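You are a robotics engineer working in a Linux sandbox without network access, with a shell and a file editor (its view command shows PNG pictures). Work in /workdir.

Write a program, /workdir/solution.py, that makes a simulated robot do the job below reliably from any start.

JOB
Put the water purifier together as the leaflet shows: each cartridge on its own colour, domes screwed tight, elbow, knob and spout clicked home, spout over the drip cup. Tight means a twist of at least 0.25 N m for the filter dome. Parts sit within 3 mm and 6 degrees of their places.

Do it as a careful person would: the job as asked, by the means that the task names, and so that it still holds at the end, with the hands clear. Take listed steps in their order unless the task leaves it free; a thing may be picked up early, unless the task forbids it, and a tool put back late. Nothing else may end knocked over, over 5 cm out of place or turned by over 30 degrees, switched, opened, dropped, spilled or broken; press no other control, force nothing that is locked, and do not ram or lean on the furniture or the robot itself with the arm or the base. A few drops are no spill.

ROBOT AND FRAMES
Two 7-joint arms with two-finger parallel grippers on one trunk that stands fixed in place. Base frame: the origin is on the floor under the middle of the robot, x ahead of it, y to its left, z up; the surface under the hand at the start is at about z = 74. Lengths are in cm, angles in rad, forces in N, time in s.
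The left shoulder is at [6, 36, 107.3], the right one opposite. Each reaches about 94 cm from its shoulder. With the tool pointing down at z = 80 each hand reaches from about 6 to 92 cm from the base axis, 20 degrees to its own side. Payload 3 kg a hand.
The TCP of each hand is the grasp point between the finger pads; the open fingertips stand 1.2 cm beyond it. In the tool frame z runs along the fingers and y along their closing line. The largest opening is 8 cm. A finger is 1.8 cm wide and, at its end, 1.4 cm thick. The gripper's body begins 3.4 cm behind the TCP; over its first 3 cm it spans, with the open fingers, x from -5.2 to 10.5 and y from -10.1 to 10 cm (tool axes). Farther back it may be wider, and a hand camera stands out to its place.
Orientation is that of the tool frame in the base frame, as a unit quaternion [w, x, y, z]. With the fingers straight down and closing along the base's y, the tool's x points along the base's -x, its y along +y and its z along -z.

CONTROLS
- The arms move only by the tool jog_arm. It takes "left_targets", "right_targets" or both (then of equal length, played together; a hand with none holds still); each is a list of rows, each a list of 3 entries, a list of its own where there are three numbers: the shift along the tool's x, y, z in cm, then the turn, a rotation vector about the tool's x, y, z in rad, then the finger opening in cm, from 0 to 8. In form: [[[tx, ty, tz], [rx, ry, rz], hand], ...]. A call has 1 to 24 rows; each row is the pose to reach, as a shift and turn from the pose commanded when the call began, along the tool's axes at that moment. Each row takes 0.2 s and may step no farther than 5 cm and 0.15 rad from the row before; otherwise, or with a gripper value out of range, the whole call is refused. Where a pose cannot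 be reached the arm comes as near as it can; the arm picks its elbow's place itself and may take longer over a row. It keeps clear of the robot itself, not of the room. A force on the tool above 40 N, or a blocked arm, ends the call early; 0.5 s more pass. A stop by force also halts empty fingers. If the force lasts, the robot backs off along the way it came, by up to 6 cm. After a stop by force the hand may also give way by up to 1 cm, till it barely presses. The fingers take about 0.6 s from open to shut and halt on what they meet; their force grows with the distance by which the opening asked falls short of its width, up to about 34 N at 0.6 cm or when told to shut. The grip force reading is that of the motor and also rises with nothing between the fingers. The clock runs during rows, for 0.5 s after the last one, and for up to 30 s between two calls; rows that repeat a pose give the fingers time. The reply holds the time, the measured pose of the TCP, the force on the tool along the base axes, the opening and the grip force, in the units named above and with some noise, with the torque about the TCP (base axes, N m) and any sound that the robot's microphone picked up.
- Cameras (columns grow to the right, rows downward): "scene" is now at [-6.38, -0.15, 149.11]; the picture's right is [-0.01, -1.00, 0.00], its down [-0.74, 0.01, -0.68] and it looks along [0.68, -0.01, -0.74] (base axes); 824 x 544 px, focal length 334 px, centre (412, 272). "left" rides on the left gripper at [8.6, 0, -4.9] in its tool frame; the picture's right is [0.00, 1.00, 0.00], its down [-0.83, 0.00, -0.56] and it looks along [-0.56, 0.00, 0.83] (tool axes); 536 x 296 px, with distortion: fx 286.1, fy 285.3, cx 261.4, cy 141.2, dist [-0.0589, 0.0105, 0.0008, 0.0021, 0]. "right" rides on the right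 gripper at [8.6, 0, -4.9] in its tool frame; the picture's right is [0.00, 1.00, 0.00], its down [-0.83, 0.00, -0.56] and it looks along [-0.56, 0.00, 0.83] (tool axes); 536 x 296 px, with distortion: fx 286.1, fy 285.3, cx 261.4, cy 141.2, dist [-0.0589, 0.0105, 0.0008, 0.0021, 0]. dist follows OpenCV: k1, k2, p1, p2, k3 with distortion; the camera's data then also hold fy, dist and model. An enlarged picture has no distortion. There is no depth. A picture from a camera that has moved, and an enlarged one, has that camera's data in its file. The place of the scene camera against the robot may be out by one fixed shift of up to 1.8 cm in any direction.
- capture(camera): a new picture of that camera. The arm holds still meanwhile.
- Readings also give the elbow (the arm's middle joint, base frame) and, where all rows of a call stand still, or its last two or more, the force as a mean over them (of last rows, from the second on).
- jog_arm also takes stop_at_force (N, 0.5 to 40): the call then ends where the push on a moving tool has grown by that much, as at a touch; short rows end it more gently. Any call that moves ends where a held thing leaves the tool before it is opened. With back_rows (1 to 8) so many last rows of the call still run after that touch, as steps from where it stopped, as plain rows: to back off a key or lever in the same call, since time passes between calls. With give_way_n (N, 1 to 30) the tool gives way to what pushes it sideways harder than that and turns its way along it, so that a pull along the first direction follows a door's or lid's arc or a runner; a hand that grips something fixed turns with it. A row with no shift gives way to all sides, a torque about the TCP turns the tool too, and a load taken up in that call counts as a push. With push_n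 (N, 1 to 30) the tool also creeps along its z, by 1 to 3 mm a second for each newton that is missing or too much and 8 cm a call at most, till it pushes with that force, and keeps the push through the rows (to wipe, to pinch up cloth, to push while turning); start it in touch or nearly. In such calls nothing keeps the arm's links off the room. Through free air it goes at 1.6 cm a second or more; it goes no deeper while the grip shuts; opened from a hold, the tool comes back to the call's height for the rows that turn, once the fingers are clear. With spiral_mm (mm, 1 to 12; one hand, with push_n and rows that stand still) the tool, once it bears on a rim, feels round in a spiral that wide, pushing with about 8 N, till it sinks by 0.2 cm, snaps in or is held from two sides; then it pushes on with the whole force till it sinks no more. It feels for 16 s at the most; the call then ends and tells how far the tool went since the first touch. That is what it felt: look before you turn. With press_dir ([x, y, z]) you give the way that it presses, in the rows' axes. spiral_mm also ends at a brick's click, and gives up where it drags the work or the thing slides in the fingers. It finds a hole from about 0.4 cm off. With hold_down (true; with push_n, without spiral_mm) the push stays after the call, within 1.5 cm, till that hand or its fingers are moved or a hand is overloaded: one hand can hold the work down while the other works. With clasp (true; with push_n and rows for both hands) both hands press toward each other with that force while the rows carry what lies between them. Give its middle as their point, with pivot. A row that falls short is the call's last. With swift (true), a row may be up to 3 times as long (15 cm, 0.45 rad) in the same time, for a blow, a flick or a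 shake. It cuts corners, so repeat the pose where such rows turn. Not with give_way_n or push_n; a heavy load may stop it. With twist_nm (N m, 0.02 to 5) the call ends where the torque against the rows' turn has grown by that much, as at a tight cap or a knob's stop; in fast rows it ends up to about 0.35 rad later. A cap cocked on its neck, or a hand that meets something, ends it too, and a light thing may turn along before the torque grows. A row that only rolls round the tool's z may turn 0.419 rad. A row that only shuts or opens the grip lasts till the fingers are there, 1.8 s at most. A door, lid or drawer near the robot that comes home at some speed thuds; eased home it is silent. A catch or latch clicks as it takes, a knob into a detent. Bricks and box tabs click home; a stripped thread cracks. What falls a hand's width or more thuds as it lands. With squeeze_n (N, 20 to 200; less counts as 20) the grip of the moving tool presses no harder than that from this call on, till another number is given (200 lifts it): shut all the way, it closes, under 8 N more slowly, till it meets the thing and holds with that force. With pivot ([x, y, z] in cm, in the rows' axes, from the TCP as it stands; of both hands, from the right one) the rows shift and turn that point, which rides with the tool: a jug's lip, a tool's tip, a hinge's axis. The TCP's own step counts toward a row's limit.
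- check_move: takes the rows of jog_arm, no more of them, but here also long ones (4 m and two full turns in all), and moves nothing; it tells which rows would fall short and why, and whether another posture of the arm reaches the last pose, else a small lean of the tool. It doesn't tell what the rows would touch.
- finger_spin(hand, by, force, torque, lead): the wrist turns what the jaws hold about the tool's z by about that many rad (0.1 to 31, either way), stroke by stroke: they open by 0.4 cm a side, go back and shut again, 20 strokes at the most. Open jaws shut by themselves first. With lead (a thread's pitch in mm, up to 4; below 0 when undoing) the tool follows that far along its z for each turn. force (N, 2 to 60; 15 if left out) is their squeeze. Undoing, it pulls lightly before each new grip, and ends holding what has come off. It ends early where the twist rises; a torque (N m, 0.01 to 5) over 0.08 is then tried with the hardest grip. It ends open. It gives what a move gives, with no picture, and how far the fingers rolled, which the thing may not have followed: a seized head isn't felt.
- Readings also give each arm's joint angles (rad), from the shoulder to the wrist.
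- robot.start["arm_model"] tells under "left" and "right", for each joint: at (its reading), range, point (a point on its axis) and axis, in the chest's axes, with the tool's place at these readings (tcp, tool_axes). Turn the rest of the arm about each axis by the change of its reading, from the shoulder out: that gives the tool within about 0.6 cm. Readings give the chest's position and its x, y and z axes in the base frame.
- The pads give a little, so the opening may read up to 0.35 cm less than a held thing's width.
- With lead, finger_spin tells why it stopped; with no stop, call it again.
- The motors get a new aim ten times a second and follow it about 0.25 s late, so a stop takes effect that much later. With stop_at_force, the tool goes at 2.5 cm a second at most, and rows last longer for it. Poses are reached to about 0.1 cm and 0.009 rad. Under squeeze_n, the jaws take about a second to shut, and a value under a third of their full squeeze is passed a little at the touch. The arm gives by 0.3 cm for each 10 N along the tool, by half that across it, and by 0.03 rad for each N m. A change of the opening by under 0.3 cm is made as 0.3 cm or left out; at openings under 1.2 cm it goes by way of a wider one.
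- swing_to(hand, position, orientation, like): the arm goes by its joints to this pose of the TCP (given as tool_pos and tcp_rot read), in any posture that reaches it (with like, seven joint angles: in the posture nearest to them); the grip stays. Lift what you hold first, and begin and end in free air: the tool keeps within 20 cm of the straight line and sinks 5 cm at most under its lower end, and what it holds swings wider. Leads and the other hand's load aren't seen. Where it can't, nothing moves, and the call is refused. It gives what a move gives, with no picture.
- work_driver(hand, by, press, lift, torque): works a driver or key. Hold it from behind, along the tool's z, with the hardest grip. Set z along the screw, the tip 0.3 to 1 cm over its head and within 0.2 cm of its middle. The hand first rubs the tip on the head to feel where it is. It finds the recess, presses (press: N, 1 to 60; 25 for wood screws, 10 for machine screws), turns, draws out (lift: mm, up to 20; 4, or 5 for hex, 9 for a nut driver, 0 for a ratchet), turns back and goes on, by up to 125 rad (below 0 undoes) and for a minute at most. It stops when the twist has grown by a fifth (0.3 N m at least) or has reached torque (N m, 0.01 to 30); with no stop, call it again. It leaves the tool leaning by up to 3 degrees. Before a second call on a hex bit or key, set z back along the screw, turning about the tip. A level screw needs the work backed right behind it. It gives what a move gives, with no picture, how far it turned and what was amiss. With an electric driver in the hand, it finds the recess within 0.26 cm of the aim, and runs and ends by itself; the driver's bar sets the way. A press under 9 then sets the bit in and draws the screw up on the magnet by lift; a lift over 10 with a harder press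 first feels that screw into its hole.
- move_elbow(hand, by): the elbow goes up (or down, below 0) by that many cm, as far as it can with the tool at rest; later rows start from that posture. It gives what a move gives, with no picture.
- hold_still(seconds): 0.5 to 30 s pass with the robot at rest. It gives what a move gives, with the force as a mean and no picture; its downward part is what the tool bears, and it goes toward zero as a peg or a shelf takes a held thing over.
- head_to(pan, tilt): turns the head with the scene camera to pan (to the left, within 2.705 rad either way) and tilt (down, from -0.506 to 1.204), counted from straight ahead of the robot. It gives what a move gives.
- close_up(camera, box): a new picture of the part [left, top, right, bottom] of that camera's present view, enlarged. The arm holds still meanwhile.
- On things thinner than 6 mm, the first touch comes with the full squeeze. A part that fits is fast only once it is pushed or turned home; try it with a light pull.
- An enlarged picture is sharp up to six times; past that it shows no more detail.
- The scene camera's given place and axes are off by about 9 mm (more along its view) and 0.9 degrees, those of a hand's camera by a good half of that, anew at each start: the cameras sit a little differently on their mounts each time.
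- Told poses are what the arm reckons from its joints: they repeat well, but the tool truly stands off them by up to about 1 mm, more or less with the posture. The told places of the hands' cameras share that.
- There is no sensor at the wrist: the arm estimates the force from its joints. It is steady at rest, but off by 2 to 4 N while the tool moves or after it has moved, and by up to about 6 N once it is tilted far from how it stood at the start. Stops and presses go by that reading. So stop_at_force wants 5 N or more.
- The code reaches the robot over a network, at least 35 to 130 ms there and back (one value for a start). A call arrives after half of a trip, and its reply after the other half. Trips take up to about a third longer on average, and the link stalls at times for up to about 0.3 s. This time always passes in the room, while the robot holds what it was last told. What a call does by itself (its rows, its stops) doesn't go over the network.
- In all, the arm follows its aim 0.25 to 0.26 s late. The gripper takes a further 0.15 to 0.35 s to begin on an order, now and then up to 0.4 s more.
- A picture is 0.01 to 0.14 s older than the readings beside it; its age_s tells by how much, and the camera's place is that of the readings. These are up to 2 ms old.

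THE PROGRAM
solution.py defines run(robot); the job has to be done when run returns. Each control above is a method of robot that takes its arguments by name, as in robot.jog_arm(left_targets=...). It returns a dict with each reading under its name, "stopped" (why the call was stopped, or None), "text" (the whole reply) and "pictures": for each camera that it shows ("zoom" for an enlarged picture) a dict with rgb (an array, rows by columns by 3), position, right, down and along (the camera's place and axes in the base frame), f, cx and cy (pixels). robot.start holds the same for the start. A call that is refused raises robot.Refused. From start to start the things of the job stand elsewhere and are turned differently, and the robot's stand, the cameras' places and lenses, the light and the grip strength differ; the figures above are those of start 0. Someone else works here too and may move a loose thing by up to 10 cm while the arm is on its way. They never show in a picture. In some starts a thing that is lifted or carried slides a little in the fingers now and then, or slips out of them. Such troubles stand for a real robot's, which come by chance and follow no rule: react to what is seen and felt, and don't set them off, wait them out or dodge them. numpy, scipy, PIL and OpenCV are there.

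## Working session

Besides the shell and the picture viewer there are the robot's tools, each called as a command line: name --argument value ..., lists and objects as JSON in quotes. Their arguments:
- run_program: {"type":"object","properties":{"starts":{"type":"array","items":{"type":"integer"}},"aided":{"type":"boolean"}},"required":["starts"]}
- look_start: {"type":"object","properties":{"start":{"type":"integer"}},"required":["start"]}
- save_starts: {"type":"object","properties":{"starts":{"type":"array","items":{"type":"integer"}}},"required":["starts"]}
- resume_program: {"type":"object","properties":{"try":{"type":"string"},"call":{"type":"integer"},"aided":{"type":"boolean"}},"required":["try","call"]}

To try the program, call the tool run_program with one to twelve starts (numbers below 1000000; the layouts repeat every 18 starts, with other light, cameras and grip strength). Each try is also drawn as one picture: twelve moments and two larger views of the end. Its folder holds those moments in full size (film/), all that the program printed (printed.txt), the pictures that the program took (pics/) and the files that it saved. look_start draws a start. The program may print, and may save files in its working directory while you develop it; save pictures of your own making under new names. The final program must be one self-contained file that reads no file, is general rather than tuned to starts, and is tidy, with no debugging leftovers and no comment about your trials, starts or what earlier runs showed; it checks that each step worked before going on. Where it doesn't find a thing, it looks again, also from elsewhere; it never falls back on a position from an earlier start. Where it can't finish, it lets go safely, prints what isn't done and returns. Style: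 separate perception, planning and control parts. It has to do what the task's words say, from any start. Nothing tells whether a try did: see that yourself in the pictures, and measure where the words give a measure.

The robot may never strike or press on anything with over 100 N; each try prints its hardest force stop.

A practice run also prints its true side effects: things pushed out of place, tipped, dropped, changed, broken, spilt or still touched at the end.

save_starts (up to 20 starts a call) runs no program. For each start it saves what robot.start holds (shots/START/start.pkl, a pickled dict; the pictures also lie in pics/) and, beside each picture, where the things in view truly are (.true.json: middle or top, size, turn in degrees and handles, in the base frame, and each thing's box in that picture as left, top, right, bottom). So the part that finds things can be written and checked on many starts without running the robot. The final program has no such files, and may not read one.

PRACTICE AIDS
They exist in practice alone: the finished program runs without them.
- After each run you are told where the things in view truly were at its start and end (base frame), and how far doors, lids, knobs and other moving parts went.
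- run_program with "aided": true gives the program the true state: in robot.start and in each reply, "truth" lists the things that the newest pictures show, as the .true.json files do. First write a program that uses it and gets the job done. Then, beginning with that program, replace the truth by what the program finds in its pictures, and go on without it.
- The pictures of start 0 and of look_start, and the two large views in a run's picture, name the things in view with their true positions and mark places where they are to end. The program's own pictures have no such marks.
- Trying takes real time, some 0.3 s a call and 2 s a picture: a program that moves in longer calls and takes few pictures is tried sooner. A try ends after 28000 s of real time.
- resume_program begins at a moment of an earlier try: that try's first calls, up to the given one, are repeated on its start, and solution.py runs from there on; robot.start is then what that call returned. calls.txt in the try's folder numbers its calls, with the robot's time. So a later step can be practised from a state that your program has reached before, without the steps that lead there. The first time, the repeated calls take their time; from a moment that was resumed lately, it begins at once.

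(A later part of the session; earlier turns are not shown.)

```bash
cd /workdir && cat src/h_tactics.py src/l_job.py; cat runs/055_start241/printed.txt; cat runs/055_start224/printed.txt; head -12 runs/055_start224/calls.txt | cut -c1-400
```

```text
# ======================================================================================
# Planning: the leaflet's steps, and which part to move next
# ======================================================================================

# A step: the part's pose on the base when it is let go, how far it sinks after that, how deep it
# reaches into its seat, the skill that takes it home, and the step whose part is its seat, if the base is not.
Step = namedtuple("Step", "kind place sink depth fasten seat", defaults=[None])


def leaflet_steps(paint):
    cup = Step(CUP, CUP_RIM, 0, 0.5, "settle")
    return [*(Step(RING, neck, neck[2, 3] - DECK, 0.6, "settle") for neck in NECKS),
            *(Step(CARTRIDGES[paint[index]], neck, 0, 1.6, "push") for index, neck in enumerate(NECKS)),
            *(Step(STOPPER, raised(neck, CARTRIDGE_HEIGHT), 0, 1.0, "push") for neck in NECKS),
            *(Step(DOME, neck, DOME_SINK, CARTRIDGE_HEIGHT + 1.7, "screw") for neck in NECKS),
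            Step(KNOB, KNOB_STEM, 0, 1.1, "click"),
            Step(ELBOW, ELBOW_SOCKET @ spin(np.pi), 0, 1.2, "click"),
            cup, Step(GRID, raised(CUP_RIM, CUP_HEIGHT - GRID_STEP), 0, GRID_STEP, "settle", cup),
            Step(SPOUT, SPOUT_SOCKET @ spin(np.pi), 0, 1.2, "click")]


def best_of(moves):
    return min(filter(None, moves), key=lambda move: move.cost, default=None)


def dearer(move, extra):
    return move and move._replace(cost=move.cost + extra)


class Tactics:
    """Keeps to the order of the steps, and makes room where the parts lie too close for the hand."""

    def __init__(self, world, planner):
        self.world, self.planner, self.steps = world, planner, leaflet_steps(world.paint)
        self.safe = {}             # where parts lie that can wait there for their turn
        self.stuck = {}            # during which step there was no way to put a part aside

    def part_of(self, step):
        return next((part for part in self.world.parts if part.home is step), None)

    def open_steps(self):
        return [step for step in self.steps if not self.part_of(step)]

    def loose(self, *kinds):
        return [part for part in self.world.all_of(*kinds or KIT) if not part.home]

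    def astray(self, part):
        """Whether a loose part lies on the base."""
        return distances(self.world.the(BASE).solids[0], np.array([*part.centre[:2], TABLE_Z + 1])) < 0

    def lodged(self, part, place):
        """Whether a loose part stands at a place in its seat, or only a little above it."""
        offset = misplacement(part.kind.shape, part.pose, place)
        return norm(offset[:2]) < 0.4 and offset[2] < 0.6 and norm(offset[3:]) < 0.09

    def hanging(self, step, goal):
        """The loose parts of the step's kind that lie over its seat."""
        return [part for part in self.loose(step.kind) if norm(part.centre[:2] - goal.rest[:2, 3]) < 2]

    def fixed(self):
        return [thing for thing in self.world.things if thing.home or thing.kind not in KIT]

    def goal_of(self, step):
        base = self.world.the(BASE)
        release = base.pose @ step.place
        return Berth(release, raised(release, -step.sink), self.part_of(step.seat) if step.seat else base, step.depth)

    def outlook(self, part, reserved=()):
        """A planner for the time when the part's turn comes at the latest; it keeps off the reserved places."""
        steps = self.open_steps()
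        turn = max(index for index, step in enumerate(steps) if step.kind is part.kind)
        fitted = [Thing(step.kind, self.goal_of(step).rest) for step in steps[:turn]]
        margins = [solid._replace(radius=solid.radius + 0.5) for thing in fitted for solid in thing.solids]
        return self.planner.among(self.fixed() + fitted + [part], [*margins, *reserved])

    def clearing(self, part, options, pinned=(), reserved=(), stuck=()):
        """The best of a planner's options for the part, or else a move that takes a loose part out of their way."""
        kept, blockers = self.fixed() + [part, *pinned, *stuck], []
        if move := best_of(options(self.planner, part)):
            return move
        wanted = best_of(options(self.planner.among(kept), part))
        if not wanted or len(pinned) > 1:
            return None
        others = [other for other in self.loose() if other not in kept and norm(other.centre - part.centre) < 35]
        others.sort(key=lambda other: (bool(self.planner.picks(other)), -norm(other.centre - part.centre)))
        for other in others:
            move = best_of(options(self.planner.among(kept + [other]), part))
            (kept if move else blockers).append(other)
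            wanted = move or wanted
        move = best_of(self.aside(other, (*pinned, part), [*reserved, *self.planner.footprint(wanted)])
                       for other in blockers)
        if blockers and not move:
            return self.clearing(part, options, pinned, reserved, (*stuck, *blockers))
        return dearer(move, 8 * len(blockers))

    def room_for(self, part, pinned=(), reserved=()):
        """A move that helps a hand to get at the part: another part goes aside, or this one is drawn out."""
        if self.planner.picks(part):
            return None
        move = self.clearing(part, Planner.lifts, pinned, reserved)
        if move and move.cost < 30:
            return move
        return best_of([move, dearer(self.clearing(part, Planner.draws, pinned, reserved), 20)])

    def aside(self, part, pinned=(), reserved=()):
        """A move toward putting the part where it can wait for its turn."""
        later = self.outlook(part, reserved)
        for step in reversed(self.open_steps()):
            if step.kind is part.kind and (move := self.planner.transfer(part, self.goal_of(step), later)):
                return move
        return self.room_for(part, pinned, reserved)

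    def endangered(self, part):
        """Whether the growing purifier will keep the hand from the part."""
        if norm(self.safe.get(part, np.inf) - part.centre) < 0.5:
            return False
        if self.astray(part):
            return True
        later = self.outlook(part)
        if later.picks(part) or (not self.planner.among(self.fixed() + [part]).picks(part) and later.draws(part)):
            self.safe[part] = part.centre
            return False
        return True

    def next_move(self, step, goal):
        """The next move toward the step's goal; None if there is none."""
        if step.kind is RING:
            wipes = [move for ring in self.hanging(step, goal)
                     for move in self.planner.wipes(ring, goal.release[:3, 3])]
            if move := best_of(wipes) or self.clearing(self.world.the(BASE), Planner.hauls):
                return move
        for part in self.loose():
            if part.kind is not step.kind and self.stuck.get(part) is not step and self.endangered(part):
                if move := self.aside(part):
                    return move
                self.stuck[part] = step
        for astray in (True, False):
            parts = [part for part in self.loose(step.kind) if self.astray(part) == astray]
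            transfers = [self.planner.transfer(part, goal) for part in parts]
            if move := best_of(transfers) or best_of(map(self.room_for, parts)):
                return move
        return best_of(self.clearing(part, Planner.nudges)
                       for part in self.loose(step.kind) if not self.planner.picks(part))
# ======================================================================================
# The job: the leaflet's steps, one after the other
# ======================================================================================

PATIENCE = 7               # setbacks that one step may suffer
MOST_MOVES = 24            # moves that one step may take


class Job:
    def __init__(self, robot):
        self.rig, self.world = Rig(robot), World()
        DEVLOG['world'], DEVLOG['job'] = self.world, self  # DEV
        self.planner = Planner(self.world, self.rig)
        self.sight = Sight(self.rig, self.world, self.planner)
        self.skills = Skills(self.rig, self.world, self.planner, self.sight)
        self.tactics = None

    def measured_move(self, step, goal):
        """The next move, planned after a close look at the part that it concerns."""
        measured = [self.world.the(BASE)]
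        while True:
            move = self.tactics.next_move(step, goal)
            things = [move.thing] if move else self.tactics.loose(step.kind)
            thing = next((thing for thing in things if thing not in measured), None)
            if thing is None and move is None:
                raise Setback(f"no {step.kind.name} can be " + ("taken to its place" if things else "seen"))
            if thing is None:
                return move
            self.sight.refresh(thing, move and move.visit)
            measured.append(thing)

    def advance(self, step):
        """Makes one move toward the step's end."""
        goal = self.tactics.goal_of(step)
        for part in self.tactics.hanging(step, goal) if step.fasten == "settle" else ():
            self.sight.refresh(part, None)
            if self.tactics.lodged(part, goal.rest):
                part.pose = goal.rest
                if self.sits(part, step):
                    return
        move = self.measured_move(step, goal)
        log_plan(step, *move[:4], goal, move.skill)  # DEV
        if move.berth is goal:
            self.fit(step, move.thing, move.visit, goal)
        else:
            getattr(self.skills, move.skill)(move.visit, move.thing, move.berth)

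    def sits(self, part, step):
        """Counts the step as done by the part if a close look bears that out."""
        part.home, part.score = step, 0.0
        self.sight.check_seat(part)
        return part.home is step

    def fit(self, step, part, visit, goal):
        """Brings the part to its seat unless it is in it already, takes it home, and checks that it sits there."""
        skills, hand = self.skills, visit.hand
        lodged = step.fasten != "settle" and self.tactics.lodged(part, goal.release)
        if lodged:
            skills.grasp(visit, part)
            tool = raised(visit.tool, goal.release[2, 3] - visit.part[2, 3])
        else:
            skills.pick(visit, part)
            tool, _ = skills.deliver(hand, [goal])
            if step.seat:
                tool = skills.centre(hand, tool, self.tactics.goal_of(step))
        try:
            home = getattr(skills, step.fasten)(hand, tool)
            home = home or (lodged and skills.settle(hand, raised(tool, -step.sink)))
        except Setback:
            home = lodged = False
        say('home', home, 'left %.2f' % self.rig.height_over(hand, tool))  # DEV
        if lodged and not home and skills.unseat(hand):
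            self.world.doubt_all_under(part)
            raise Setback(f"the {part.kind.name} does not go home, and is taken out again")
        skills.let_go(hand, tool, goal)
        if not (home and self.sits(part, step)):
            raise Setback(f"the {part.kind.name} is not home")

    def look_round(self):
        """Surveys the table; if that fails, again with the head turned aside."""
        pan, tilt = self.rig.readings["head pan, tilt"]
        for aside in (0.0, -0.25, 0.25):
            try:
                if aside:
                    self.rig.call("head_to", pan=pan + aside, tilt=tilt)
                self.sight.survey()
                self.tactics = Tactics(self.world, self.planner)
                snapshot(self, 'world.pkl')  # DEV
                return
            except Setback as setback:
                print(f"Setback: {setback}.")

    def assemble(self):
        """Works through the steps, and ends with a look at the whole. After a setback it takes stock first."""
        moves, setbacks, reviewed, shaken = Counter(), Counter(), False, False
        while self.tactics.open_steps() or not reviewed:
            step = next(iter(self.tactics.open_steps()), None)
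            if setbacks[id(step)] > PATIENCE or moves[id(step)] > MOST_MOVES:
                return
            try:
                if shaken or step is None:
                    self.skills.recover()
                    self.sight.review(step)
                    reviewed, shaken = True, False
                else:
                    reviewed = False
                    moves[id(step)] += 1
                    self.advance(step)
            except Exception as setback:
                print(f"Setback: {setback}.")
                log_setback(setback)  # DEV
                setbacks[id(step)] += 1
                shaken = True

    def leave(self):
        """Lets go of everything, takes the hands clear, and tells what is not done."""
        for action in (self.skills.recover, lambda: self.rig.park(self.planner)):
            try:
                action()
            except Setback as setback:
                print(f"Setback: {setback}.")
        if self.tactics is None:
            print("Nothing is done: the purifier's base could not be measured.")
        elif self.tactics.open_steps():
            print("Not fitted:", ", ".join(step.kind.name for step in self.tactics.open_steps()) + ".")
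        else:
            print("The purifier is put together.")


def run(robot):
    job = Job(robot)
    try:
        job.look_round()
        if job.tactics:
            job.assemble()
    finally:
        job.leave()
        log_end(job)  # DEV
Setback: the right hand did not get where it should (stopped in row 5 (right hand): the held thing left the tool; the commanded pose is now the measured one).
Setback: the stopper has moved.
Setback: the right hand did not get where it should (stopped in row 7 (right hand): the held thing left the tool; the commanded pose is now the measured one).
Setback: the filter dome is not where it was.
Setback: the hose elbow is not where it was.
Setback: no hose elbow can be taken to its place.
Setback: no hose elbow can be taken to its place.
Setback: no hose elbow can be taken to its place.
Setback: no hose elbow can be taken to its place.
Setback: no hose elbow can be taken to its place.
Setback: no hose elbow can be taken to its place.
Setback: no hose elbow can be taken to its place.
Not fitted: hose elbow, drip cup, drip grid, spout.
Warning: an arm has leant on something.
Setback: the right hand was stopped on its way: stopped in row 8 (right hand): the arm was blocked; the commanded pose is now the measured one.
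Warning: an arm has leant on something.
Warning: an arm has leant on something.
Warning: an arm has leant on something.
Setback: the stopper has moved.
The purifier is put together.
1 0.0 s capture
2 4.1 s jog_arm
3 6.2 s jog_arm
4 7.4 s head_to
5 7.5 s capture
6 9.7 s jog_arm
7 11.3 s swing_to
8 12.9 s swing_to
9 13.0 s capture
10 13.6 s capture
11 13.7 s close_up
12 13.8 s close_up
```

save_starts --starts '[224,242,206,227,230,245,248,260]'

```text
shots/224: start.pkl, pics/000_scene.true.json, pics/000_right.true.json, pics/000_left.true.json
shots/242: start.pkl, pics/000_scene.true.json, pics/000_right.true.json, pics/000_left.true.json
shots/206: start.pkl, pics/000_scene.true.json, pics/000_right.true.json, pics/000_left.true.json
shots/227: start.pkl, pics/000_scene.true.json, pics/000_right.true.json, pics/000_left.true.json
shots/230: start.pkl, pics/000_scene.true.json, pics/000_right.true.json, pics/000_left.true.json
shots/245: start.pkl, pics/000_scene.true.json, pics/000_right.true.json, pics/000_left.true.json
shots/248: start.pkl, pics/000_scene.true.json, pics/000_right.true.json, pics/000_left.true.json
shots/260: start.pkl, pics/000_scene.true.json, pics/000_right.true.json, pics/000_left.true.json
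```

```bash
cd /workdir && cat src/g_world.py; cat exp/t exp/fin.py
```

```text
# ======================================================================================
# Perception: what is known of the table and the things on it
# ======================================================================================

SURE, LIKELY = 0.5, 0.28      # scores of a match
SEAM = 0.3                    # width of the dark seam between the table and the wall
FIRST_DOUBT = 4.0             # how far off things may be before the cameras are calibrated
SLIDE = (0.1, 0.1, 0.002, 0, 0, 0.002)        # how far a pose strays when a thing slides a little
SIDEWAYS = np.array([EX, EY, -EX, -EY])


class Thing:
    """A part or a fixture at its pose."""

    def __init__(self, kind, frame, score=1.0):
        self.kind, self.pose, self.score = kind, frame, score
        self.home = None           # the step of the job by which it has been fitted

    @property
    def solids(self):
        return carried(self.pose, self.kind.shape.solids)

    @property
    def hull(self):
        return apply(self.pose, self.kind.shape.hull)

    @property
    def centre(self):
        return apply(self.pose, self.kind.shape.centre)

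    @property
    def core(self):
        """A point inside it that is near its point of balance."""
        balance = apply(self.pose, self.kind.shape.balance)
        return min((solid.frame[:3, 3] for solid in self.solids), key=lambda point: norm(point - balance))

    @property
    def rolls(self):
        """Whether it is a long round thing on its side."""
        return self.kind.shape.fold > 1 and self.kind.shape.size > 4 and abs(self.pose[2, 2]) < 0.3


def flat_grid(low, high, step, z=0.0):
    x, y = np.meshgrid(*(np.arange(low[i], high[i] + 1e-6, step) for i in (0, 1)), indexing="ij")
    return np.stack([x, y, np.full_like(x, z)], -1)


class World:
    def __init__(self):
        self.things = []
        self.table, self.table_bounds = pose((0, 0, TABLE_Z)), np.array([(20.0, -85.0), (115.0, 70.0)])
        self.walls, self.clutter = [], []
        self.paint = {}            # the colour round each neck
        self.mirages = []          # matches that a closer look did not bear out
        self.doubt = FIRST_DOUBT   # how far off all of this may be

    def all_of(self, *kinds):
        return [thing for thing in self.things if thing.kind in kinds]

    def the(self, kind):
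        return next(iter(self.all_of(kind)), None)

    @property
    def parts(self):
        return self.all_of(*KIT)

    def missing(self):
        """The kinds of the kit, as often as a part of that kind is still to be found."""
        return [kind for index, kind in enumerate(KIT) if KIT[:index + 1].count(kind) > len(self.all_of(kind))]

    def discard(self, part):
        self.things.remove(part)
        self.mirages.append(part)

    def doubt_all_under(self, thing):
        for part in self.parts:
            if norm((part.centre - thing.centre)[:2]) < 1.5:
                part.score = 0.0

    def move(self, thing, frame):
        """Gives a thing a new pose; the base takes along all that is fitted on it."""
        for part in self.parts if thing.kind is BASE else ():
            if part.home:
                part.pose = frame @ inverse(thing.pose) @ part.pose
        thing.pose = frame

    def solids(self, *without):
        return [solid for thing in self.things if thing not in without for solid in thing.solids]

    def obstacles(self, *without):
        """All that the robot has to keep clear of, but the table top."""
        return self.solids(*without) + self.walls + self.clutter

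    def tall_obstacles(self):
        return self.walls + self.clutter + [solid for leaflet in self.all_of(LEAFLET) for solid in leaflet.solids]

    def table_top(self, height=0.0):
        return cuboid((self.table_bounds[0, 0] - 3, -200, -30), (200, 200, height), self.table)

    def slab(self, *without):
        """The table with the room that parts may take up on it."""
        return self.table_top(self.ceiling(*without) - TABLE_Z)

    def ceiling(self, *without):
        """The height of the tallest part."""
        tops = [thing.hull[:, 2].max() for thing in self.parts if thing not in without]
        return max(tops + [TABLE_Z + DOME_HEIGHT])

    def holes(self):
        return [(thing, thing.pose @ hole) for kind, holes in ((BOARD, BOARD_HOLES), (BLOCK, BLOCK_HOLES))
                for thing in self.all_of(kind) for hole in holes]

    def perches(self, kind, step):
        """The poses in which a part of the kind stands in a hole or hangs on a neck, turned in such steps."""
        spins = spin(np.arange(0, 2 * np.pi, step))
        if kind is RING:
            return [self.the(BASE).pose @ neck @ spins @ perch for neck in NECKS for perch in RING_PERCHES]
        return [hole @ spins for _, hole in self.holes() if kind.plug]

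    def table_points(self, step, margin=0.0):
        grid = flat_grid(self.table_bounds[0] + margin, self.table_bounds[1] - margin, step)
        return apply(self.table, grid.reshape(-1, 3))

    def inset(self, points):
        """How far points are from the table's front edge."""
        return apply(inverse(self.table), points)[..., 0] - self.table_bounds[0, 0]

    def overlap(self, kind, frames, *without):
        """How deep the inside of a part at these poses reaches into the known things."""
        inside = [solid.frame[:3, 3] for solid in kind.shape.solids if solid.frame[2, 3] > 0]
        points = apply(frames, kind.shape.hull if kind is RING else np.array(inside))
        depths = [-distances(solid, points).min(-1) for solid in self.solids(*without)]
        return np.max(depths + [np.zeros(frames.shape[:-2])], 0)


class Ground:
    """The heights of the fixtures' tops over the table."""
    CELL, CORNER = 0.2, np.array([-10.0, -120.0])
    SLOPES = np.array(list(itertools.product((0, -1, 1), repeat=2)))

    def __init__(self, world):
        self.heights = np.zeros((1100, 800), np.float32)
        boxes = [solid for thing in world.all_of(BASE, BOARD, BLOCK) for solid in thing.solids]
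        for corners in sorted(map(hull_points, boxes), key=lambda corners: corners[:, 2].max()):
            outline = cv2.convexHull(np.round((corners[:, :2] - self.CORNER) / self.CELL).astype(np.int32))
            cv2.fillConvexPoly(self.heights, outline, float(corners[:, 2].max() - TABLE_Z))

    def rested(self, shape, frame, spots):
        """A rest pose set down on each spot of the table, lifted and tipped where it comes to lie on a fixture."""
        frames, balance = pose(spots) @ frame, apply(frame, shape.balance)
        hull = apply(frame, shape.hull)
        hull = hull[np.argsort(hull[:, 2])]
        feet = hull[np.unique(np.round(hull[:, :2] * 3.5 / shape.size), axis=0, return_index=True)[1]]
        cells = np.round((spots[:, None, :2] + feet[:, :2] - self.CORNER) / self.CELL).astype(int)
        needed = self.heights[cells[..., 1].clip(0, 1099), cells[..., 0].clip(0, 799)] - feet[:, 2]
        some = np.nonzero(needed.max(1) > 0.1)[0]
        if len(some):
            slopes, rows = np.zeros((len(some), 2)), np.arange(len(some))
            for step in (0.25, 0.15, 0.08, 0.04):
                tried = slopes[:, None] + step * self.SLOPES
                lifts = (needed[some, None] - tried @ (feet - balance)[:, :2].T).max(-1)
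                slopes = tried[rows, lifts.argmin(1)]
            steps = np.column_stack([0 * slopes, lifts.min(1), slopes[:, 1], -slopes[:, 0], 0 * rows])
            frames[some] = nudged(frames[some], steps, spots[some] + balance)
        return frames


def colour_mask(view, colour, reach):
    """At half size, how much the picture has of the colour within so many pixels. Metal shows by its edges."""
    if COLOURS[colour] == "metal":
        return view.edge_map(reach).max(0)[1::2, 1::2] / np.float32(255)
    return cv2.dilate(likeness(view, view.tones[1::2, 1::2], colour), np.ones((int(reach / 2) + 1,) * 2, np.uint8))


def rough_guesses(kind, rests, view, spots, step, ground=None, count=20000):
    """The rest poses on the spots at which the view has most of the kind's colours."""
    shape, scale = kind.shape, view.scale_at(spots.mean(0))
    probes = shape.skin[spread_over(14, len(shape.skin))]
    colours, which = np.unique(probes[:, 3].astype(int), return_inverse=True)
    masks = np.stack([colour_mask(view, colour, 0.8 * step * scale) for colour in colours])
    masks = np.maximum(masks, 0.5 * SHEEN[colours, None, None])
    amount = cv2.blur(masks.max(0) - masks.min(), (int(0.75 * shape.size * scale) + 1,) * 2)
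    found = []
    for rest in rests:
        row, column, _ = view.cells(*view.project(spots + apply(rest, shape.centre)))
        near = spots[amount[row // 2 - 1, column // 2 - 1] > 0.05]
        for frame in kind.headings(rest, min(0.25, 1.4 * step / shape.size)) @ rest:
            frames = ground.rested(shape, frame, near) if ground else pose(near) @ frame
            row, column, seen = view.cells(*view.project(apply(frames, probes[:, :3])))
            values = np.where(seen, masks[which, row // 2 - 1, column // 2 - 1], 0.4).mean(1) * (seen.mean(1) > 0.3)
            best = np.argsort(-values)[:min(np.sum(values > 0.5), count // 8)]
            found.append((values[best], near[best], frames[best]))
    values, places, frames = (np.concatenate(column) for column in zip(*found))
    patches = np.floor(places / (4 * step)) @ (1e6, 1e3, 1)
    order = np.lexsort((-values - 0.02 * RANDOM.random(len(values)), patches))
    rank = np.arange(len(order)) - np.searchsorted(patches[order], patches[order])
    return frames[order[np.argsort((rank + 3) / values[order] ** 4)[:count]]]


def fixture_spread(kind):
    step = 0.08 * kind.shape.size
    return np.array([0.6 * step, 0.6 * step, 0.03, 0, 0, 0.07])


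def find_fixture(world, kind, view):
    """Looks for the base, the leaflet or a piece of wood, and enters it or its new pose."""
    view.cover(claimed=[solid for thing in world.things if thing.kind not in KIT + [kind] for solid in thing.solids])
    spots, base = world.table_points(max(0.08 * kind.shape.size, 0.6)), world.the(BASE)
    if base is not None:
        spots = spots[norm(spots - base.centre) < (15 if kind is BASE else 45)]
    guesses = rough_guesses(kind, kind.rests, view, spots, 0.08 * kind.shape.size)
    if kind is LEAFLET:
        guesses = guesses[guesses[:, 0, 2] < -0.5]
    if len(guesses):
        match = best_fit(kind.shape, guesses, [view], fixture_spread(kind), count=6)
        log_match("fixture", kind, match, [view])  # DEV
        if match.score > 0.22 and world.the(kind):
            world.move(world.the(kind), match.pose)
            world.the(kind).score = 1.0
        elif match.score > 0.22:
            world.things.append(Thing(kind, match.pose))
    return world.the(kind)


def find_table(world, view):
    """Fits the table's outline. Walls are taken to stand along its edges, but for the front one."""
    grid = flat_grid((5, -110), (135, 90), 0.5, TABLE_Z).reshape(-1, 3)
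    tones, seen = view.cover(claimed=world.solids()).tones_at(grid)
    worth = np.where(seen, likeness(view, tones, COLOURS.index("table")) - 0.4, -0.02)

    def outline(heading):
        places = grid[:, :2] @ turn(heading * EZ)[:2, :2]
        bounds, total = np.array([(45.0, -15.0), (75.0, 25.0)]), 0
        for axis in (0, 1, 0, 1):
            within = (places[:, 1 - axis] > bounds[0, 1 - axis]) & (places[:, 1 - axis] < bounds[1, 1 - axis])
            sums = np.cumsum(np.bincount(((places[within, axis] + 200) * 4).astype(int), worth[within], 1600))
            last = np.argmax(sums - np.minimum.accumulate(sums))
            first = np.argmin(sums[:last + 1])
            bounds[:, axis], total = np.array([first + 1, last + 1]) / 4 - 200, sums[last] - sums[first]
        return total, heading, bounds

    heading = max(outline(heading)[:2] for heading in np.arange(-0.6, 0.6, 0.04))[1]
    _, heading, bounds = max((outline(heading + change) for change in np.arange(-0.04, 0.04, 0.004)),
                             key=lambda o: o[0])
    world.table, world.table_bounds = pose((0, 0, TABLE_Z)) @ spin(heading), bounds
    (_, right), (back, left) = bounds
    world.walls = [cuboid((-100, right - 30, -30), (back + 30, right, 150), world.table),
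                   cuboid((back, right - 30, -30), (back + 30, left + 100, 150), world.table)]


def fit_wall(world, view):
    """Puts the side wall exactly on the line where the table's hue ends."""
    (front, right), (back, _) = world.table_bounds
    grid = flat_grid((front + 2, right - 3), (back - 5, right + 2), 0.05)[::8]
    tones, seen = view.cover(claimed=world.solids()).tones_at(apply(world.table, grid))
    hues = cv2.blur(tones[..., 1:] * (1, 4), (3, 5))
    steps = np.minimum(norm(np.roll(hues, 3, 1) - np.roll(hues, -3, 1)), 0.4)
    steps *= cv2.erode(seen.astype(np.uint8), np.ones((5, 9), np.uint8))
    ends = np.array(list(itertools.product(range(5, grid.shape[1] - 5), repeat=2)))
    lines = np.round(np.linspace(*ends.T, len(grid))).astype(int)
    first, last = ends[np.take_along_axis(steps, lines, 1).sum(0).argmax()]
    along = grid[-1, last] - grid[0, first]
    seam = world.table @ pose(grid[0, first]) @ spin(np.arctan2(along[1], along[0]))
    world.walls[0] = cuboid((-150, -30, -30), (150, -SEAM, 150), seam)


def sunken(kind, frame):
    """Whether a part at this pose would reach into the table."""
    return apply(frame, kind.shape.hull)[:, 2].min() < TABLE_Z - 0.6


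def borne_out(kind, match, views, slack=0.0):
    """Whether the views bear a match out. Bare metal that does not stand upright is easily seen where there is none."""
    least = 1.15 if kind in BARE_METAL and match.pose[2, 2] < 0.95 else 0.82
    return match.score + snugness(kind.shape, match.pose, views) > least - slack


def resting_fit(kind, guesses, views, count=4):
    """The best match near the rest poses; the part is taken to lie otherwise only if that fits much better."""
    sway = min(0.2, 0.8 / kind.shape.size)
    match = best_fit(kind.shape, guesses, views, (0.3, 0.3, 0.02, 0.1 * sway, 0.1 * sway, 0.12), count)
    for _ in range(3 if match.score > 0.2 else 0):
        leaning = best_fit(kind.shape, match.pose[None], views, (0.25, 0.25, 0.25, sway, sway, 0.1))
        if leaning.score < 1.1 * match.score or sunken(kind, leaning.pose):
            break
        match = leaning
    return match


def find_parts(world, view, fallen=False, amid_clutter=False):
    """Looks for the parts that are missing, the clearest first, and enters them."""
    step, base, ground, guesses = 0.5, world.the(BASE), Ground(world), {}
    spots = world.table_points(step, -1.0)
    spots = spots[(norm(spots - base.centre) < 70) & (np.abs(view.project(spots)[0] - (view.width / 2, view.height / 2))
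                                                      < (0.6 * view.width, 0.7 * view.height)).all(1)]
    spots = spots[fallen | (distances(base.solids[0], spots + EZ) > 0.5)]
    for least in (SURE, (SURE + LIKELY) / 2, LIKELY) if len(spots) else ():
        for kind in world.missing():
            claimed = [solid for part in world.parts for solid in part.solids]
            claimed += [cylinder(1.3, -1.4, 0, base.pose @ ELBOW_SOCKET)]
            if kind in BARE_METAL:
                claimed += [solid for leaflet in world.all_of(LEAFLET) for solid in leaflet.solids]
                claimed += [] if amid_clutter else clutter_in(world, view, 120)
            view.cover(world.solids(*world.parts) + world.walls, claimed)
            if kind not in guesses:
                frames = rough_guesses(kind, kind.rests if fallen else kind.usual_rests, view, spots, step, ground)
                frames = np.concatenate([frames, *world.perches(kind, 0.12) * (fallen or kind.plug)])
                values = scores(kind.shape, frames, [view], 0.4)[0] if len(frames) else np.zeros(0)
                guesses[kind] = frames[np.argsort(-values)[:1500]]
            frames = guesses[kind][world.overlap(kind, guesses[kind]) < 0.3]
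            for other in world.all_of(kind) + [mirage for mirage in world.mirages if mirage.kind is kind]:
                frames = frames[norm(apply(frames, kind.shape.centre) - other.centre) > 2.0]
            if len(frames):
                match = resting_fit(kind, frames, [view], 6)
                log_match("find", kind, match, [view])  # DEV
                if match.score < least or match.share < 0.4 or world.overlap(kind, match.pose) > 0.5:
                    continue
                if kind not in BARE_METAL:
                    world.things.append(Thing(kind, match.pose, match.score))
                elif borne_out(kind, match, [view], 0.2):
                    world.things.append(Thing(kind, match.pose, LIKELY))


def local_fit(world, thing, views):
    """The best match for a part near where it is thought to be, however it rests."""
    kind, shape, ground = thing.kind, thing.kind.shape, Ground(world)
    sway = min(0.25, 0.8 / shape.size)
    free = best_fit(shape, thing.pose[None], views, (0.3, 0.3, 0.25, sway, sway, sway))
    spots = flat_grid(thing.centre - 1.2, thing.centre + 1.2, 0.4, TABLE_Z).reshape(-1, 3)
    choices = [] if sunken(kind, free.pose) else [(free.score / 1.1, free)]
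    for rests, odds in ((kind.usual_rests, 1.0), (kind.rests[len(kind.usual_rests):], 0.7)):
        guesses = [ground.rested(shape, frame, spots) for rest in rests
                   for frame in kind.headings(rest, min(0.25, 0.7 / shape.size)) @ rest]
        guesses += [frames for frames in world.perches(kind, 0.08)
                    if odds == 1 and norm((frames[0] - thing.pose)[:3, 3]) < 3]
        if guesses:
            match = resting_fit(kind, np.concatenate(guesses), views)
            choices.append((match.score * odds, match))
    return max(choices, key=lambda choice: choice[0])[1]


def slips(frame, reach):
    """The poses of a part between the pads, which let it shift along them and turn about their closing line."""
    shifts = np.arange(-reach, reach + 0.3, 0.25)
    steps = [(x, 0, z, 0, tip, 0)
             for x in shifts[:-1] for z in shifts[shifts > -0.6] for tip in np.linspace(-0.3, 0.3, 13)]
    return nudged(frame, np.array(steps), np.zeros(3))


def held_fit(shape, frame, view):
    """The match of a part in the fingers; only where it fits badly is it looked for far from its expected pose."""
    spread = np.array([0.12, 0.04, 0.12, 0.015, 0.04, 0.015])
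    near = wary_fit(shape, frame, slips(frame, 1.0), [view], spread, spread * (2, 1, 2, 1, 5, 1))
    worth = closeness(shape, near.pose, [view])
    if worth > 0.5:
        return near
    far = best_fit(shape, slips(frame, min(2.5, shape.size / 2)), [view], np.repeat([0.2, 0.04], 3))
    return far if closeness(shape, far.pose, [view]) > worth + 0.15 else near


def seated_fit(shape, place, views):
    """The match of a part that should sit at a place, but may stand higher, beside it or askew."""
    shifts = np.vstack([flat_grid((-1.2, -1.2), (1.2, 1.2), 0.3, z).reshape(-1, 3) for z in np.arange(0, 2, 0.3)])
    sway = min(0.2, 0.6 / shape.size)
    askew = best_fit(shape, pose(shifts) @ place, views, (0.25, 0.25, 0.25, sway, sway, sway)).pose
    return wary_fit(shape, place, np.array([askew]), views, np.repeat([0.12, 0.02], 3), np.repeat([0.6, sway], 3))


def slid_fit(shape, frame, views):
    """The pose of a fixture that may have slid a little; the old one if the views do not show it well."""
    fits = [refine(shape, frame, views, SLIDE)]
    if snugness(shape, fits[0], views) < 0.7:
        fits += [refine(shape, pose(shift) @ frame, views, SLIDE) for shift in 0.35 * SIDEWAYS]
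    best = max(fits, key=lambda fit: snugness(shape, fit, views) + 0.08 * (fit is fits[0]))
    return best if snugness(shape, best, views) > 0.6 else frame


def play_fit(shape, place, views):
    """The pose of a part that stands at a place with some play."""
    starts = [place, *(pose(0.2 * SIDEWAYS) @ place)]
    fits = [refine(shape, start, views, SLIDE, reaches=(0.15, 0.1, 0.06)) for start in starts]
    return max(fits, key=lambda fit: closeness(shape, fit, views))


def clutter_in(world, view, least_area=0):
    """Boxes round what else the view shows on the table."""
    grid = flat_grid(world.table_bounds[0] + 2, world.table_bounds[1] + (-2, 30), 1.0)
    tones, seen = view.cover(claimed=world.solids()).tones_at(apply(world.table, grid))
    foreign = (seen & (likeness(view, tones, COLOURS.index("table")) < 0.3)).astype(np.uint8)
    foreign = cv2.morphologyEx(cv2.morphologyEx(foreign, cv2.MORPH_CLOSE, np.ones((3, 3), np.uint8)),
                               cv2.MORPH_OPEN, np.ones((6, 6), np.uint8))
    count, labels = cv2.connectedComponents(foreign)
    boxes = []
    for label in range(1, count):
        points = grid[labels == label]
        height = 5.0 if len(points) < 1000 else 28.0
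        for front in np.arange(points[:, 0].min(), points[:, 0].max(), 10) if len(points) > least_area else ():
            strip = points[(points[:, 0] >= front) & (points[:, 0] <= front + 10)]
            boxes.append(cuboid(strip.min(0) - (1, 1, 0), strip.max(0) + (0, 0, height), world.table))
    return boxes
#!/bin/bash
# t: runs stdin as python in exp/
export OMP_NUM_THREADS=1 OPENBLAS_NUM_THREADS=1; cd /workdir/exp; f=$(mktemp -p /workdir/exp tmp_XXXX.py); cat > $f; python3 $f "$@"; rm $f
"views of a final-build run by call number"
from p1 import *
import json
def fview(run,call,cams,hand='right',width=1.15):
    d='/workdir/runs/'+run; F=sorted(glob.glob(d+'/pics/*.png'),key=lambda f:int(os.path.basename(f).split('_')[0]))[3:]
    C=[int(l.split()[0]) for l in open(d+'/calls.txt') if l.split()[3] in('close_up','capture')]; f=F[C.index(call)]
    p=json.load(open(f[:-3]+'json')); p['rgb']=cv2.imread(f)[...,::-1].copy(); cam=Camera(); cam.mount_error,cam.table_tone=cams[hand]
    tool=View(p,cam).told@inverse(CAMERA_MOUNT)
    return View(p,cam,finger_solids(tool,width)),tool
```

```bash
cd /workdir && sed -n 1,330p src/h_plan.py
```

```text
# ======================================================================================
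# Planning: grips, regrips, viewpoints and ways through the air
# ======================================================================================

FAR = 6.0                  # a gap beyond which nothing matters
HEADROOM = 3.5             # kept over the tallest part, and from the walls, between two jobs
DRIFT = 3.0                # how far the elbow of a folded arm may stray from its planned way
STEEPEST = np.radians(68)  # how far a hand may lean
PARKED = np.array([0.0, -0.9, 0.0, 1.9, 0.0, 1.1, -0.8])
MAST = cylinder(8.0, 0, 165, pose((-10, 0, 0)))
FINGERS = 2 * len(FINGER_BALLS)

# A visit of a hand to a part: the part's pose, the tool's pose, and the posture there.
Visit = namedtuple("Visit", "hand grip part tool posture cost")
# A place for a part: its pose when it is let go, its pose after that, what it sits in, and how deep.
Berth = namedtuple("Berth", "release rest seat depth cost", defaults=[None, 0.0, 0.0])
# What a hand holds, and that part's pose in the tool's frame.
Load = namedtuple("Load", "thing grip frame")
# A move of a thing from a visit to a berth, and the skill that makes it.
Move = namedtuple("Move", "cost thing visit berth skill", defaults=["carry"])
FARTHEST = 77.6            # from a shoulder, for a hand that brings a dome straight down, less a margin
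RUN_UP = 0.8               # how far from a part the fingertips start to shove it
STROKE = 3.2               # how far the fingertips go at a time as they roll a part


class Setback(Exception):
    """A step did not go as planned."""


def gaps(centres, radii, solids):
    """How far each ball is from the nearest of the solids."""
    nearest = np.full(centres.shape[:-1], FAR + np.max(radii))
    if nearest.size:
        flat = centres.reshape(-1, 3)
        low, high = flat.min(0), flat.max(0)
        for solid in solids:
            extent = np.abs(solid.frame[:3, :3]) @ solid.half + solid.radius + FAR / 2 + np.max(radii)
            if np.all(solid.frame[:3, 3] + extent > low) and np.all(solid.frame[:3, 3] - extent < high):
                nearest = np.minimum(nearest, distances(solid, centres))
    return np.minimum(nearest - radii, FAR)


def effort(postures, others):
    return norm((postures - others) * JOINT_WEIGHTS)


def other_hand(hand):
    return HANDS[1 - HANDS.index(hand)]


def paced(frames, stride, twist=0.125):
    """Evenly spaced poses along a way, none farther from the one before than the stride and the twist."""
    errors = pose_errors(frames[1:], frames[:-1])
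    marks = np.r_[0, np.cumsum(np.maximum(100 * norm(errors[:, :3]) / stride, norm(errors[:, 3:]) / twist) + 1e-6)]
    places = np.interp(np.linspace(0, marks[-1], int(marks[-1]) + 2)[1:], marks, np.arange(len(frames)))
    legs = np.minimum(places.astype(int), len(frames) - 2)
    return np.array([blend(frames[leg], frames[leg + 1], [place - leg])[0] for leg, place in zip(legs, places)])


class Planner:
    """Chooses where the hands go. It reads the world and the robot's state, and moves nothing."""

    def __init__(self, world, state):
        self.world, self.state, self.arms = world, state, state.arms
        self.failed = []           # poses of the tool that are not worth a second try

    def among(self, things, clutter=()):
        """A planner for the table with only these things on it, and with more clutter."""
        other = copy.copy(self)
        other.world = copy.copy(self.world)
        other.world.things, other.world.clutter = list(things), self.world.clutter + list(clutter)
        return other

    # ---- Clearance ----

    def swept_balls(self, hand):
        """The balls round the open gripper and what it holds, in the tool's frame."""
        load, balls = self.state.loads[hand], gripper_balls(8.0)
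        if load is None:
            return np.vstack([balls, gripper_balls(0.0)[:FINGERS]])
        hull = apply(load.frame, load.thing.kind.shape.hull)
        return np.vstack([gripper_balls(load.grip.width), np.column_stack([hull, np.zeros(len(hull))])])

    def held_things(self):
        return [load.thing for load in self.state.loads.values() if load]

    def robot_solids(self, hand, other_posture):
        return [MAST] + self.arms[other_hand(hand)].body(other_posture, 8.0)

    def arm_gap(self, hand, postures, obstacles, other_posture=PARKED):
        """The arm's least gap to the obstacles and to the rest of the robot, less what it must keep."""
        arm = self.arms[hand]
        centres, radii = arm.ball_centres(postures), arm.balls[:, 3] + np.where(arm.links < 5, 2.5, 1.2)
        return np.min([gaps(centres[..., which, :], radii[which] + doubt, solids).min(-1) for which, doubt, solids in
                       ((arm.links > 0, self.world.doubt, obstacles + [self.world.table_top()]),
                        (arm.links > 0, 0.0, self.robot_solids(hand, other_posture)),
                        (arm.links > 2, -1.5, arm.column))], 0)

    def lift_gap(self, hand, postures, *without):
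        """The arm's gap on a way up or down, on which the elbow of a folded arm may drift toward a wall."""
        arm = self.arms[hand]
        elbow = norm(arm.balls[:, :3] - arm.points[3]) < 20
        wall_gap = gaps(arm.ball_centres(postures)[..., elbow, :], arm.balls[elbow, 3] + 2.5 + DRIFT, self.world.walls)
        return np.minimum(wall_gap.min(-1) + DRIFT * ramp(postures[..., 3], 2.85, 2.55),
                          self.arm_gap(hand, postures, self.world.obstacles(*without)))

    def air_gap(self, hand, postures, alone=False):
        """How much room the arm and its load have to spare above the parts; alone, with the other arm parked."""
        world, balls = self.world, self.swept_balls(hand)
        other = PARKED if alone else self.state.posture(other_hand(hand))
        room = world.tall_obstacles() + [world.slab(*self.held_things())]
        centres, radii = apply(self.arms[hand].tool(postures), balls[:, :3]), balls[:, 3] + 2.0
        return np.min([gaps(centres, radii + world.doubt, room).min(-1), self.arm_gap(hand, postures, room, other),
                       gaps(centres, radii, self.robot_solids(hand, other) + self.arms[hand].column).min(-1)], 0)

    def aloft(self, tools, balls):
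        """The tool's poses raised over the parts, and then drawn away from the walls."""
        lowest = (apply(tools, balls[..., :3])[..., 2] - balls[..., 3]).min(-1)
        above = raised(tools, np.maximum(self.world.ceiling(*self.held_things()) + HEADROOM - lowest, 0))
        wall_gap = gaps(apply(above, balls[..., :3]), balls[..., 3], self.world.tall_obstacles()).min(-1)
        away = np.multiply.outer(np.maximum(HEADROOM - wall_gap, 0), self.world.table[:3, :3] @ (-1, 1, 0))
        return above, pose(away) @ above

    def way_down(self, hand, visit):
        """The poses from the air down to a visit."""
        start = visit.tool if self.state.loads[hand] else backed(visit.tool, visit.grip.back)
        above, entry = self.aloft(start, self.swept_balls(hand))
        return np.array([entry, above, start, visit.tool])

    def can_follow(self, hand, way, posture, *without):
        postures, arrives = self.arms[hand].follow(paced(way, 4.0), posture)
        return bool(arrives and self.arms[hand].freedom(postures).min() > 0.05
                    and self.lift_gap(hand, postures, *without).min() > -0.7)

    def roll_range(self, hand, tool):
        """The angles, less than half a turn apart, between which the hand can roll about the z of a pose nearby."""
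        arm, balls, obstacles = self.arms[hand], gripper_balls(8.0)[FINGERS:], self.world.obstacles(*self.held_things())
        tools = tool @ spin(np.outer(np.arange(1, 31) / 10, (-1, 1)))
        postures = arm.follow(tools, np.tile(self.state.posture(hand), (2, 1)))[0]
        free = ((arm.freedom(postures) > 0.08) & (self.arm_gap(hand, postures, obstacles) > 0)
                & (gaps(apply(tools, balls[:, :3]), balls[:, 3], obstacles).min(-1) > 0.5))
        back, ahead = np.maximum(np.logical_and.accumulate(free).sum(0) / 10, 0.25)
        back = min(back, max(1.5, 3.0 - ahead))
        return -back, min(ahead, 3.0 - back)

    # ---- Visits ----

    def hand_costs(self, thing, parts, tools, grips):
        """What it costs that the open hand comes down to the tool's poses; endless where it would touch something."""
        kind, balls = thing.kind, gripper_balls(np.array([grip.opening for grip in grips]))
        starts = backed(tools, [grip.back for grip in grips])
        ways = np.concatenate([tools[None], raised(starts, np.array([[0.6], [2.0], [4.5], [8.0]]))])
        centres, radii = apply(ways, balls[..., :3]), balls[0, :, 3]
        gap = gaps(centres, radii, self.world.solids(thing) + self.world.clutter).min(0)
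        wall_gap = (gaps(centres[::4], radii, self.world.walls).min(2) + [[0.4], [-0.3]]).min(0)  # the last bit is felt
        finger_gap, hand_gap = gap[:, :FINGERS].min(1) + kind.slack, np.minimum(gap[:, FINGERS:].min(1), wall_gap)
        own_gap = gaps(apply(inverse(parts) @ ways, balls[..., :3]), radii, kind.shape.solids).min((0, 2))
        unchecked = kind is RING or thing in self.held_things()
        costs = 1.5 * ramp(finger_gap, 0.8, 0.1) + 1.5 * ramp(hand_gap, 2.5, 0.5)
        costs += 1.2 * (1 + tools[:, 2, 2]) + 1.5 * np.abs(tools[:, 2, 1])
        for failure in self.failed:
            costs += np.interp(norm(pose_errors(tools, failure) * (30, 30, 30, 1, 1, 1)),
                               (0.1, 0.2, 0.6, 0.8), (5, 2, 2, 0))
        return np.where((finger_gap > 0.1) & (hand_gap > 0.5) & ((own_gap > 0.1) | unchecked), costs, np.inf)

    def arm_costs(self, hand, thing, parts, tools, grips):
        """For each swivel and pose of the tool a posture and its cost, which is endless if it cannot be had."""
        arm, hull = self.arms[hand], thing.kind.shape.hull
        postures, arrives = arm.postures_for(tools)
        costs, good = np.full(arrives.shape, np.inf), np.nonzero(arrives & (arm.freedom(postures) > 0.08))
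        if len(good[0]):
            tools, parts = tools[good[1]], parts[good[1]]
            lift = np.maximum(self.world.ceiling(thing) + HEADROOM - apply(parts, hull)[..., 2].min(1), 0)
            way, rises = arm.follow(raised(tools, np.outer([0, 0.33, 0.67, 1], lift)), postures[good])
            starts = backed(tools, np.array([grip.back for grip in grips])[good[1]])
            rises &= arm.solve(starts, postures[good], 5)[1]
            gap, freedom = self.lift_gap(hand, way, thing).min(0), arm.freedom(way).min(0)
            jumpy = effort(way[1:], way[:-1]).max(0)
            cost = 0.35 * effort(way[0], EASY_POSTURE) + ramp(gap, 3, 0) + 1.5 * ramp(freedom, 0.4, 0.08) + 0.6 * jumpy
            costs[good] = np.where(rises & (gap > 0) & (freedom > 0.08) & (jumpy < 1.0), cost, np.inf)
        return postures, costs

    def visits(self, thing, frames, grips, hands=HANDS, every=1):
        """For each pose of the part, the visits that can be made to it with the grips."""
        parts = frames[:, None] @ thing.kind.symmetries[::every]
        tools = parts[:, :, None] @ np.array([grip.frame for grip in grips])
        balls = gripper_balls(np.array([grip.opening for grip in grips]))
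        floor_gap = (np.einsum("fsgk,gbk->fsgb", tools[..., 2, :3], balls[..., :3]) - balls[..., 3]
                     + tools[..., 2, 3:] - TABLE_Z)
        node, spun, which = np.nonzero((-tools[..., 2, 2] > np.cos(STEEPEST)) & (floor_gap[..., FINGERS:].min(-1) > 0.5)
                                       & (floor_gap.min(-1) + thing.kind.slack > 0.05))
        found = [[] for _ in frames]
        for start in range(0, len(node), 400):
            some = np.s_[start:start + 400]
            rows = [node[some], parts[node[some], spun[some]], tools[node[some], spun[some], which[some]], which[some]]
            costs = self.hand_costs(thing, rows[1], rows[2], [grips[index] for index in rows[3]])
            nodes, poses, places, indices, costs = (row[np.isfinite(costs)] for row in (*rows, costs))
            for hand in hands if len(nodes) else ():
                postures, more = self.arm_costs(hand, thing, poses, places, [grips[index] for index in indices])
                for row in np.nonzero(np.isfinite(more.min(0)))[0]:
                    swivel, chosen = more[:, row].argmin(), grips[indices[row]]
                    found[nodes[row]].append(Visit(hand, chosen, poses[row], places[row], postures[swivel, row],
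                                                   costs[row] + more[swivel, row] + chosen.cost))
        return found

    def picks(self, thing):
        """The visits by which a part can be taken; round ones are tried square to the wall or to the table."""
        frame = thing.pose
        if thing.kind.shape.fold > 1:
            level = self.world.walls[0].frame[:3, 0] if abs(frame[2, 2]) > 0.97 else np.cross(frame[:3, 2], EZ)
            frame = frame @ spin(np.arctan2(level @ frame[:3, 1], level @ frame[:3, 0]))
        return self.visits(thing, frame[None], thing.kind.grips)[0]

    def lifts(self, thing):
        return [Move(pick.cost, thing, pick, None) for pick in self.picks(thing)]

    def footprint(self, move):
        """Low discs on the table that cover where the part lies and where the arm comes down to it."""
        balls = self.arms[move.visit.hand].body(move.visit.posture, 8.0)
        balls = balls + [ball(move.thing.centre, move.thing.kind.shape.size + 3)]
        return [cylinder(each.radius + 2, 0, 1.5, pose((*each.frame[:2, 3], TABLE_Z))) for each in balls
                if each.frame[2, 3] - each.radius < TABLE_Z + DOME_HEIGHT + 4
                and each.radius > 1.5 and not each.half[2]]

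    # ---- Drawing things over the table ----

    def hauls(self, base):
        """The moves that draw the base nearer, if a neck lies too far out for a hand that points straight down."""
        spans = [min(((arm.shoulder - (base.pose @ neck)[:3, 3]) * (1, 1, 0) for arm in self.arms.values()), key=norm)
                 for neck in NECKS]
        span = max(spans, key=norm)
        others = np.vstack([thing.hull for thing in self.world.things if thing is not base])
        for spare in (0.6, 0.2) if norm(span) > FARTHEST else ():
            frame = pose(unit(span) * min(norm(span) - FARTHEST + spare, 3.5)) @ base.pose
            if gaps(others, 0.0, carried(frame, BASE.shape.solids)).min() > 0.3:
                cost, visit = self.best_pair(*self.visits(base, np.array([base.pose, frame]), BASE.grips))
                if np.isfinite(cost):
                    return [Move(cost, base, visit, Berth(frame, frame), "haul")]
        return []

    def free_shifts(self, thing):
        """Shifts of the part by direction and length, and which of them it can make."""
        obstacles = self.world.obstacles(thing)
        across = unit(np.cross(thing.pose[:3, 2], EZ)) if thing.rolls else self.world.table[:3, 0]
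        ways = apply(spin(np.arange(0, 12, 3 if thing.rolls else 1) * np.pi / 6), across)
        shifts = ways[:, None] * np.array([1.5, 3, 4.5, 6, 8, 10, 13, 16])[:8 if thing.rolls else 6, None]
        room = gaps(apply(pose(shifts), thing.hull), 0.0, obstacles).min(-1)
        least = min(0.3, gaps(thing.hull, 0.0, obstacles).min() - 0.1)
        return shifts, np.logical_and.accumulate((room > least) & (self.world.inset(thing.centre + shifts) > 3), 1)

    def ways_out(self, thing):
        """The shifts over the table by which the part gets to where it can be picked, each with a cost."""
        shifts, free = self.free_shifts(thing)
        costs = np.full(free.shape, np.inf)
        costs[free] = [min((pick.cost for pick in picks), default=np.inf)
                       for picks in self.visits(thing, pose(shifts[free]) @ thing.pose, thing.kind.grips, every=2)]
        costs += (0.7 if thing.rolls else 0.3) * norm(shifts)
        return [(costs[way].min(), shifts[way, costs[way].argmin()]) for way in np.argsort(costs.min(1))[:4]
                if np.isfinite(costs[way].min())]

    def tiptoes(self, point):
        """Poses of the tool, turned and leaning in many ways, with the fingertips' lowest edge at a point."""
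        leans = spin(np.radians([0, 15, -15, 22, -22, 30, -30, -35, 45, 55, 62]), EY)
        headings = pose(point, self.world.walls[0].frame[:3, :3]) @ spin(np.arange(24) * np.pi / 12)
        turns = headings[:, None] @ leans @ DOWN
        corners = np.multiply.outer(-0.9 * np.sign(np.round(turns[..., 2, 0], 3)), EX) + 1.2 * EZ
        return (turns @ pose(-corners)).reshape(-1, 4, 4)

    def draws(self, thing):
        """The moves that take a part over the table toward where it can be picked.

        What rolls is rolled under the shut fingertips; anything else is pinched between them and dragged.
        Where neither will do, the part is shoved from behind.
        """
        moves = []
        for cost, shift in self.ways_out(thing) if np.ptp(thing.hull[:, 2]) < 6.5 else ():
            plumb = thing.core - 0.6 * thing.rolls * unit(shift) + np.arange(8, 0, -0.02)[:, None] * EZ
            top = plumb[np.argmax(gaps(plumb, 0.0, thing.solids) < 0)]
            if thing.rolls and abs(unit(shift) @ thing.pose[:3, 2]) < 0.5:
                tools = self.tiptoes(top + 0.5 * EZ)
                moves += self.slides(thing, tools, [SHUT] * len(tools), STROKE * unit(shift), cost, "stroke")
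            for bite in () if thing.rolls else np.unique(np.minimum((1.3, 0.7), top[2] - TABLE_Z - 0.15)):
                tools, grips = self.pinches(thing, self.tiptoes(top - bite * EZ))
                moves += self.slides(thing, tools, grips, shift, cost - bite, "drag")
            moves += self.shoves(thing, min(norm(shift), 6) * unit(shift), cost + 6)
        return moves

    def shoves(self, thing, shift, cost=0.0):
        """The moves that shift a part by pushing it from behind with the shut fingertips."""
        way, low, high = unit(shift), thing.hull[:, 2].min(), thing.hull[:, 2].max()
        heights = np.unique(np.maximum([thing.core[2] - 0.5, high - 0.9], low + 0.25))
        tools = np.vstack([self.tiptoes((*thing.core[:2], height)) for height in heights])
        nearing, fingers = pose(np.arange(-10, 0, 0.25)[:, None, None] * way) @ tools, gripper_balls(0.0)[:FINGERS]
        touches = gaps(apply(nearing, fingers[:, :3]), fingers[:, 3], thing.solids).min(-1) < 0
        tools = (pose(-RUN_UP * way) @ nearing[touches.argmax(0), np.arange(len(tools))])[touches.any(0)]
        return self.slides(thing, tools, [SHUT] * len(tools), shift + RUN_UP * way, cost, "shove") if len(tools) else []

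    def nudges(self, thing):
        """Short shoves away from what stands round the part, for when no better place for it is known."""
        shifts, free = self.free_shifts(thing)
        shifts = shifts[np.arange(len(shifts)), free[:, 1].astype(int)][free[:, 0]]
        room = gaps(thing.centre + 4 * EZ + 2 * shifts, 0.0, self.world.obstacles(thing))
        return [move for shift, gap in zip(shifts, room) for move in self.shoves(thing, shift, FAR - gap - norm(shift))]

    def wipes(self, ring, neck):
        """The moves that wipe a ring off the top of the neck on which it hangs, so that it falls round it."""
        way = unit((neck - apply(ring.pose, 2 * EZ)) * (1, 1, 0))
        tools = self.tiptoes(neck + 1.75 * way + (RING_WALL + 0.5) * EZ)
        shift = (norm((neck - ring.centre)[:2]) + 0.6) * way
        return self.slides(ring, tools, [SHUT] * len(tools), shift, 0.0, "stroke")

    def pinches(self, thing, tools):
        """The poses shifted along their closing lines till the part is in the middle, and the grips round it."""
        points = apply(inverse(tools), thing.hull)
        near = np.abs(points[..., 0]) < np.abs(points[..., 0]).min(1, keepdims=True) + 2.2
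        low, high = np.where(near, points[..., 1], np.inf).min(1), np.where(near, points[..., 1], -np.inf).max(1)
        grips = [SHUT._replace(width=width, opening=min(width + 1.3, 8.0), back=2.0) for width in high - low]
        return tools @ pose(np.outer((low + high) / 2, EY)), grips

    def slides(self, thing, tools, grips, shift, cost, skill):
        """For each hand the best move that begins at one of the tool's poses and shifts the part so."""
        parts, onward, moves = np.tile(thing.pose, (len(tools), 1, 1)), pose(shift), []
        costs = cost + sum(weight * self.hand_costs(thing, gone @ parts, gone @ tools, grips)
                           for gone, weight in ((np.eye(4), 1.0), (pose(shift / 2), 0.1), (onward, 0.4)))
        lowest = (apply(tools, HAND_BALLS[:, :3])[..., 2] - HAND_BALLS[:, 3]).min(1)
        costs[lowest < TABLE_Z + (1.0 if thing.rolls else 0.3)] = np.inf
        some = np.nonzero(np.isfinite(costs))[0]
        for hand in HANDS if len(some) else ():
            postures, more = self.arm_costs(hand, thing, parts[some], tools[some], [grips[index] for index in some])
            more += costs[some] + np.where(self.arms[hand].solve(onward @ tools[some], postures, 5)[1], 0, np.inf)
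```

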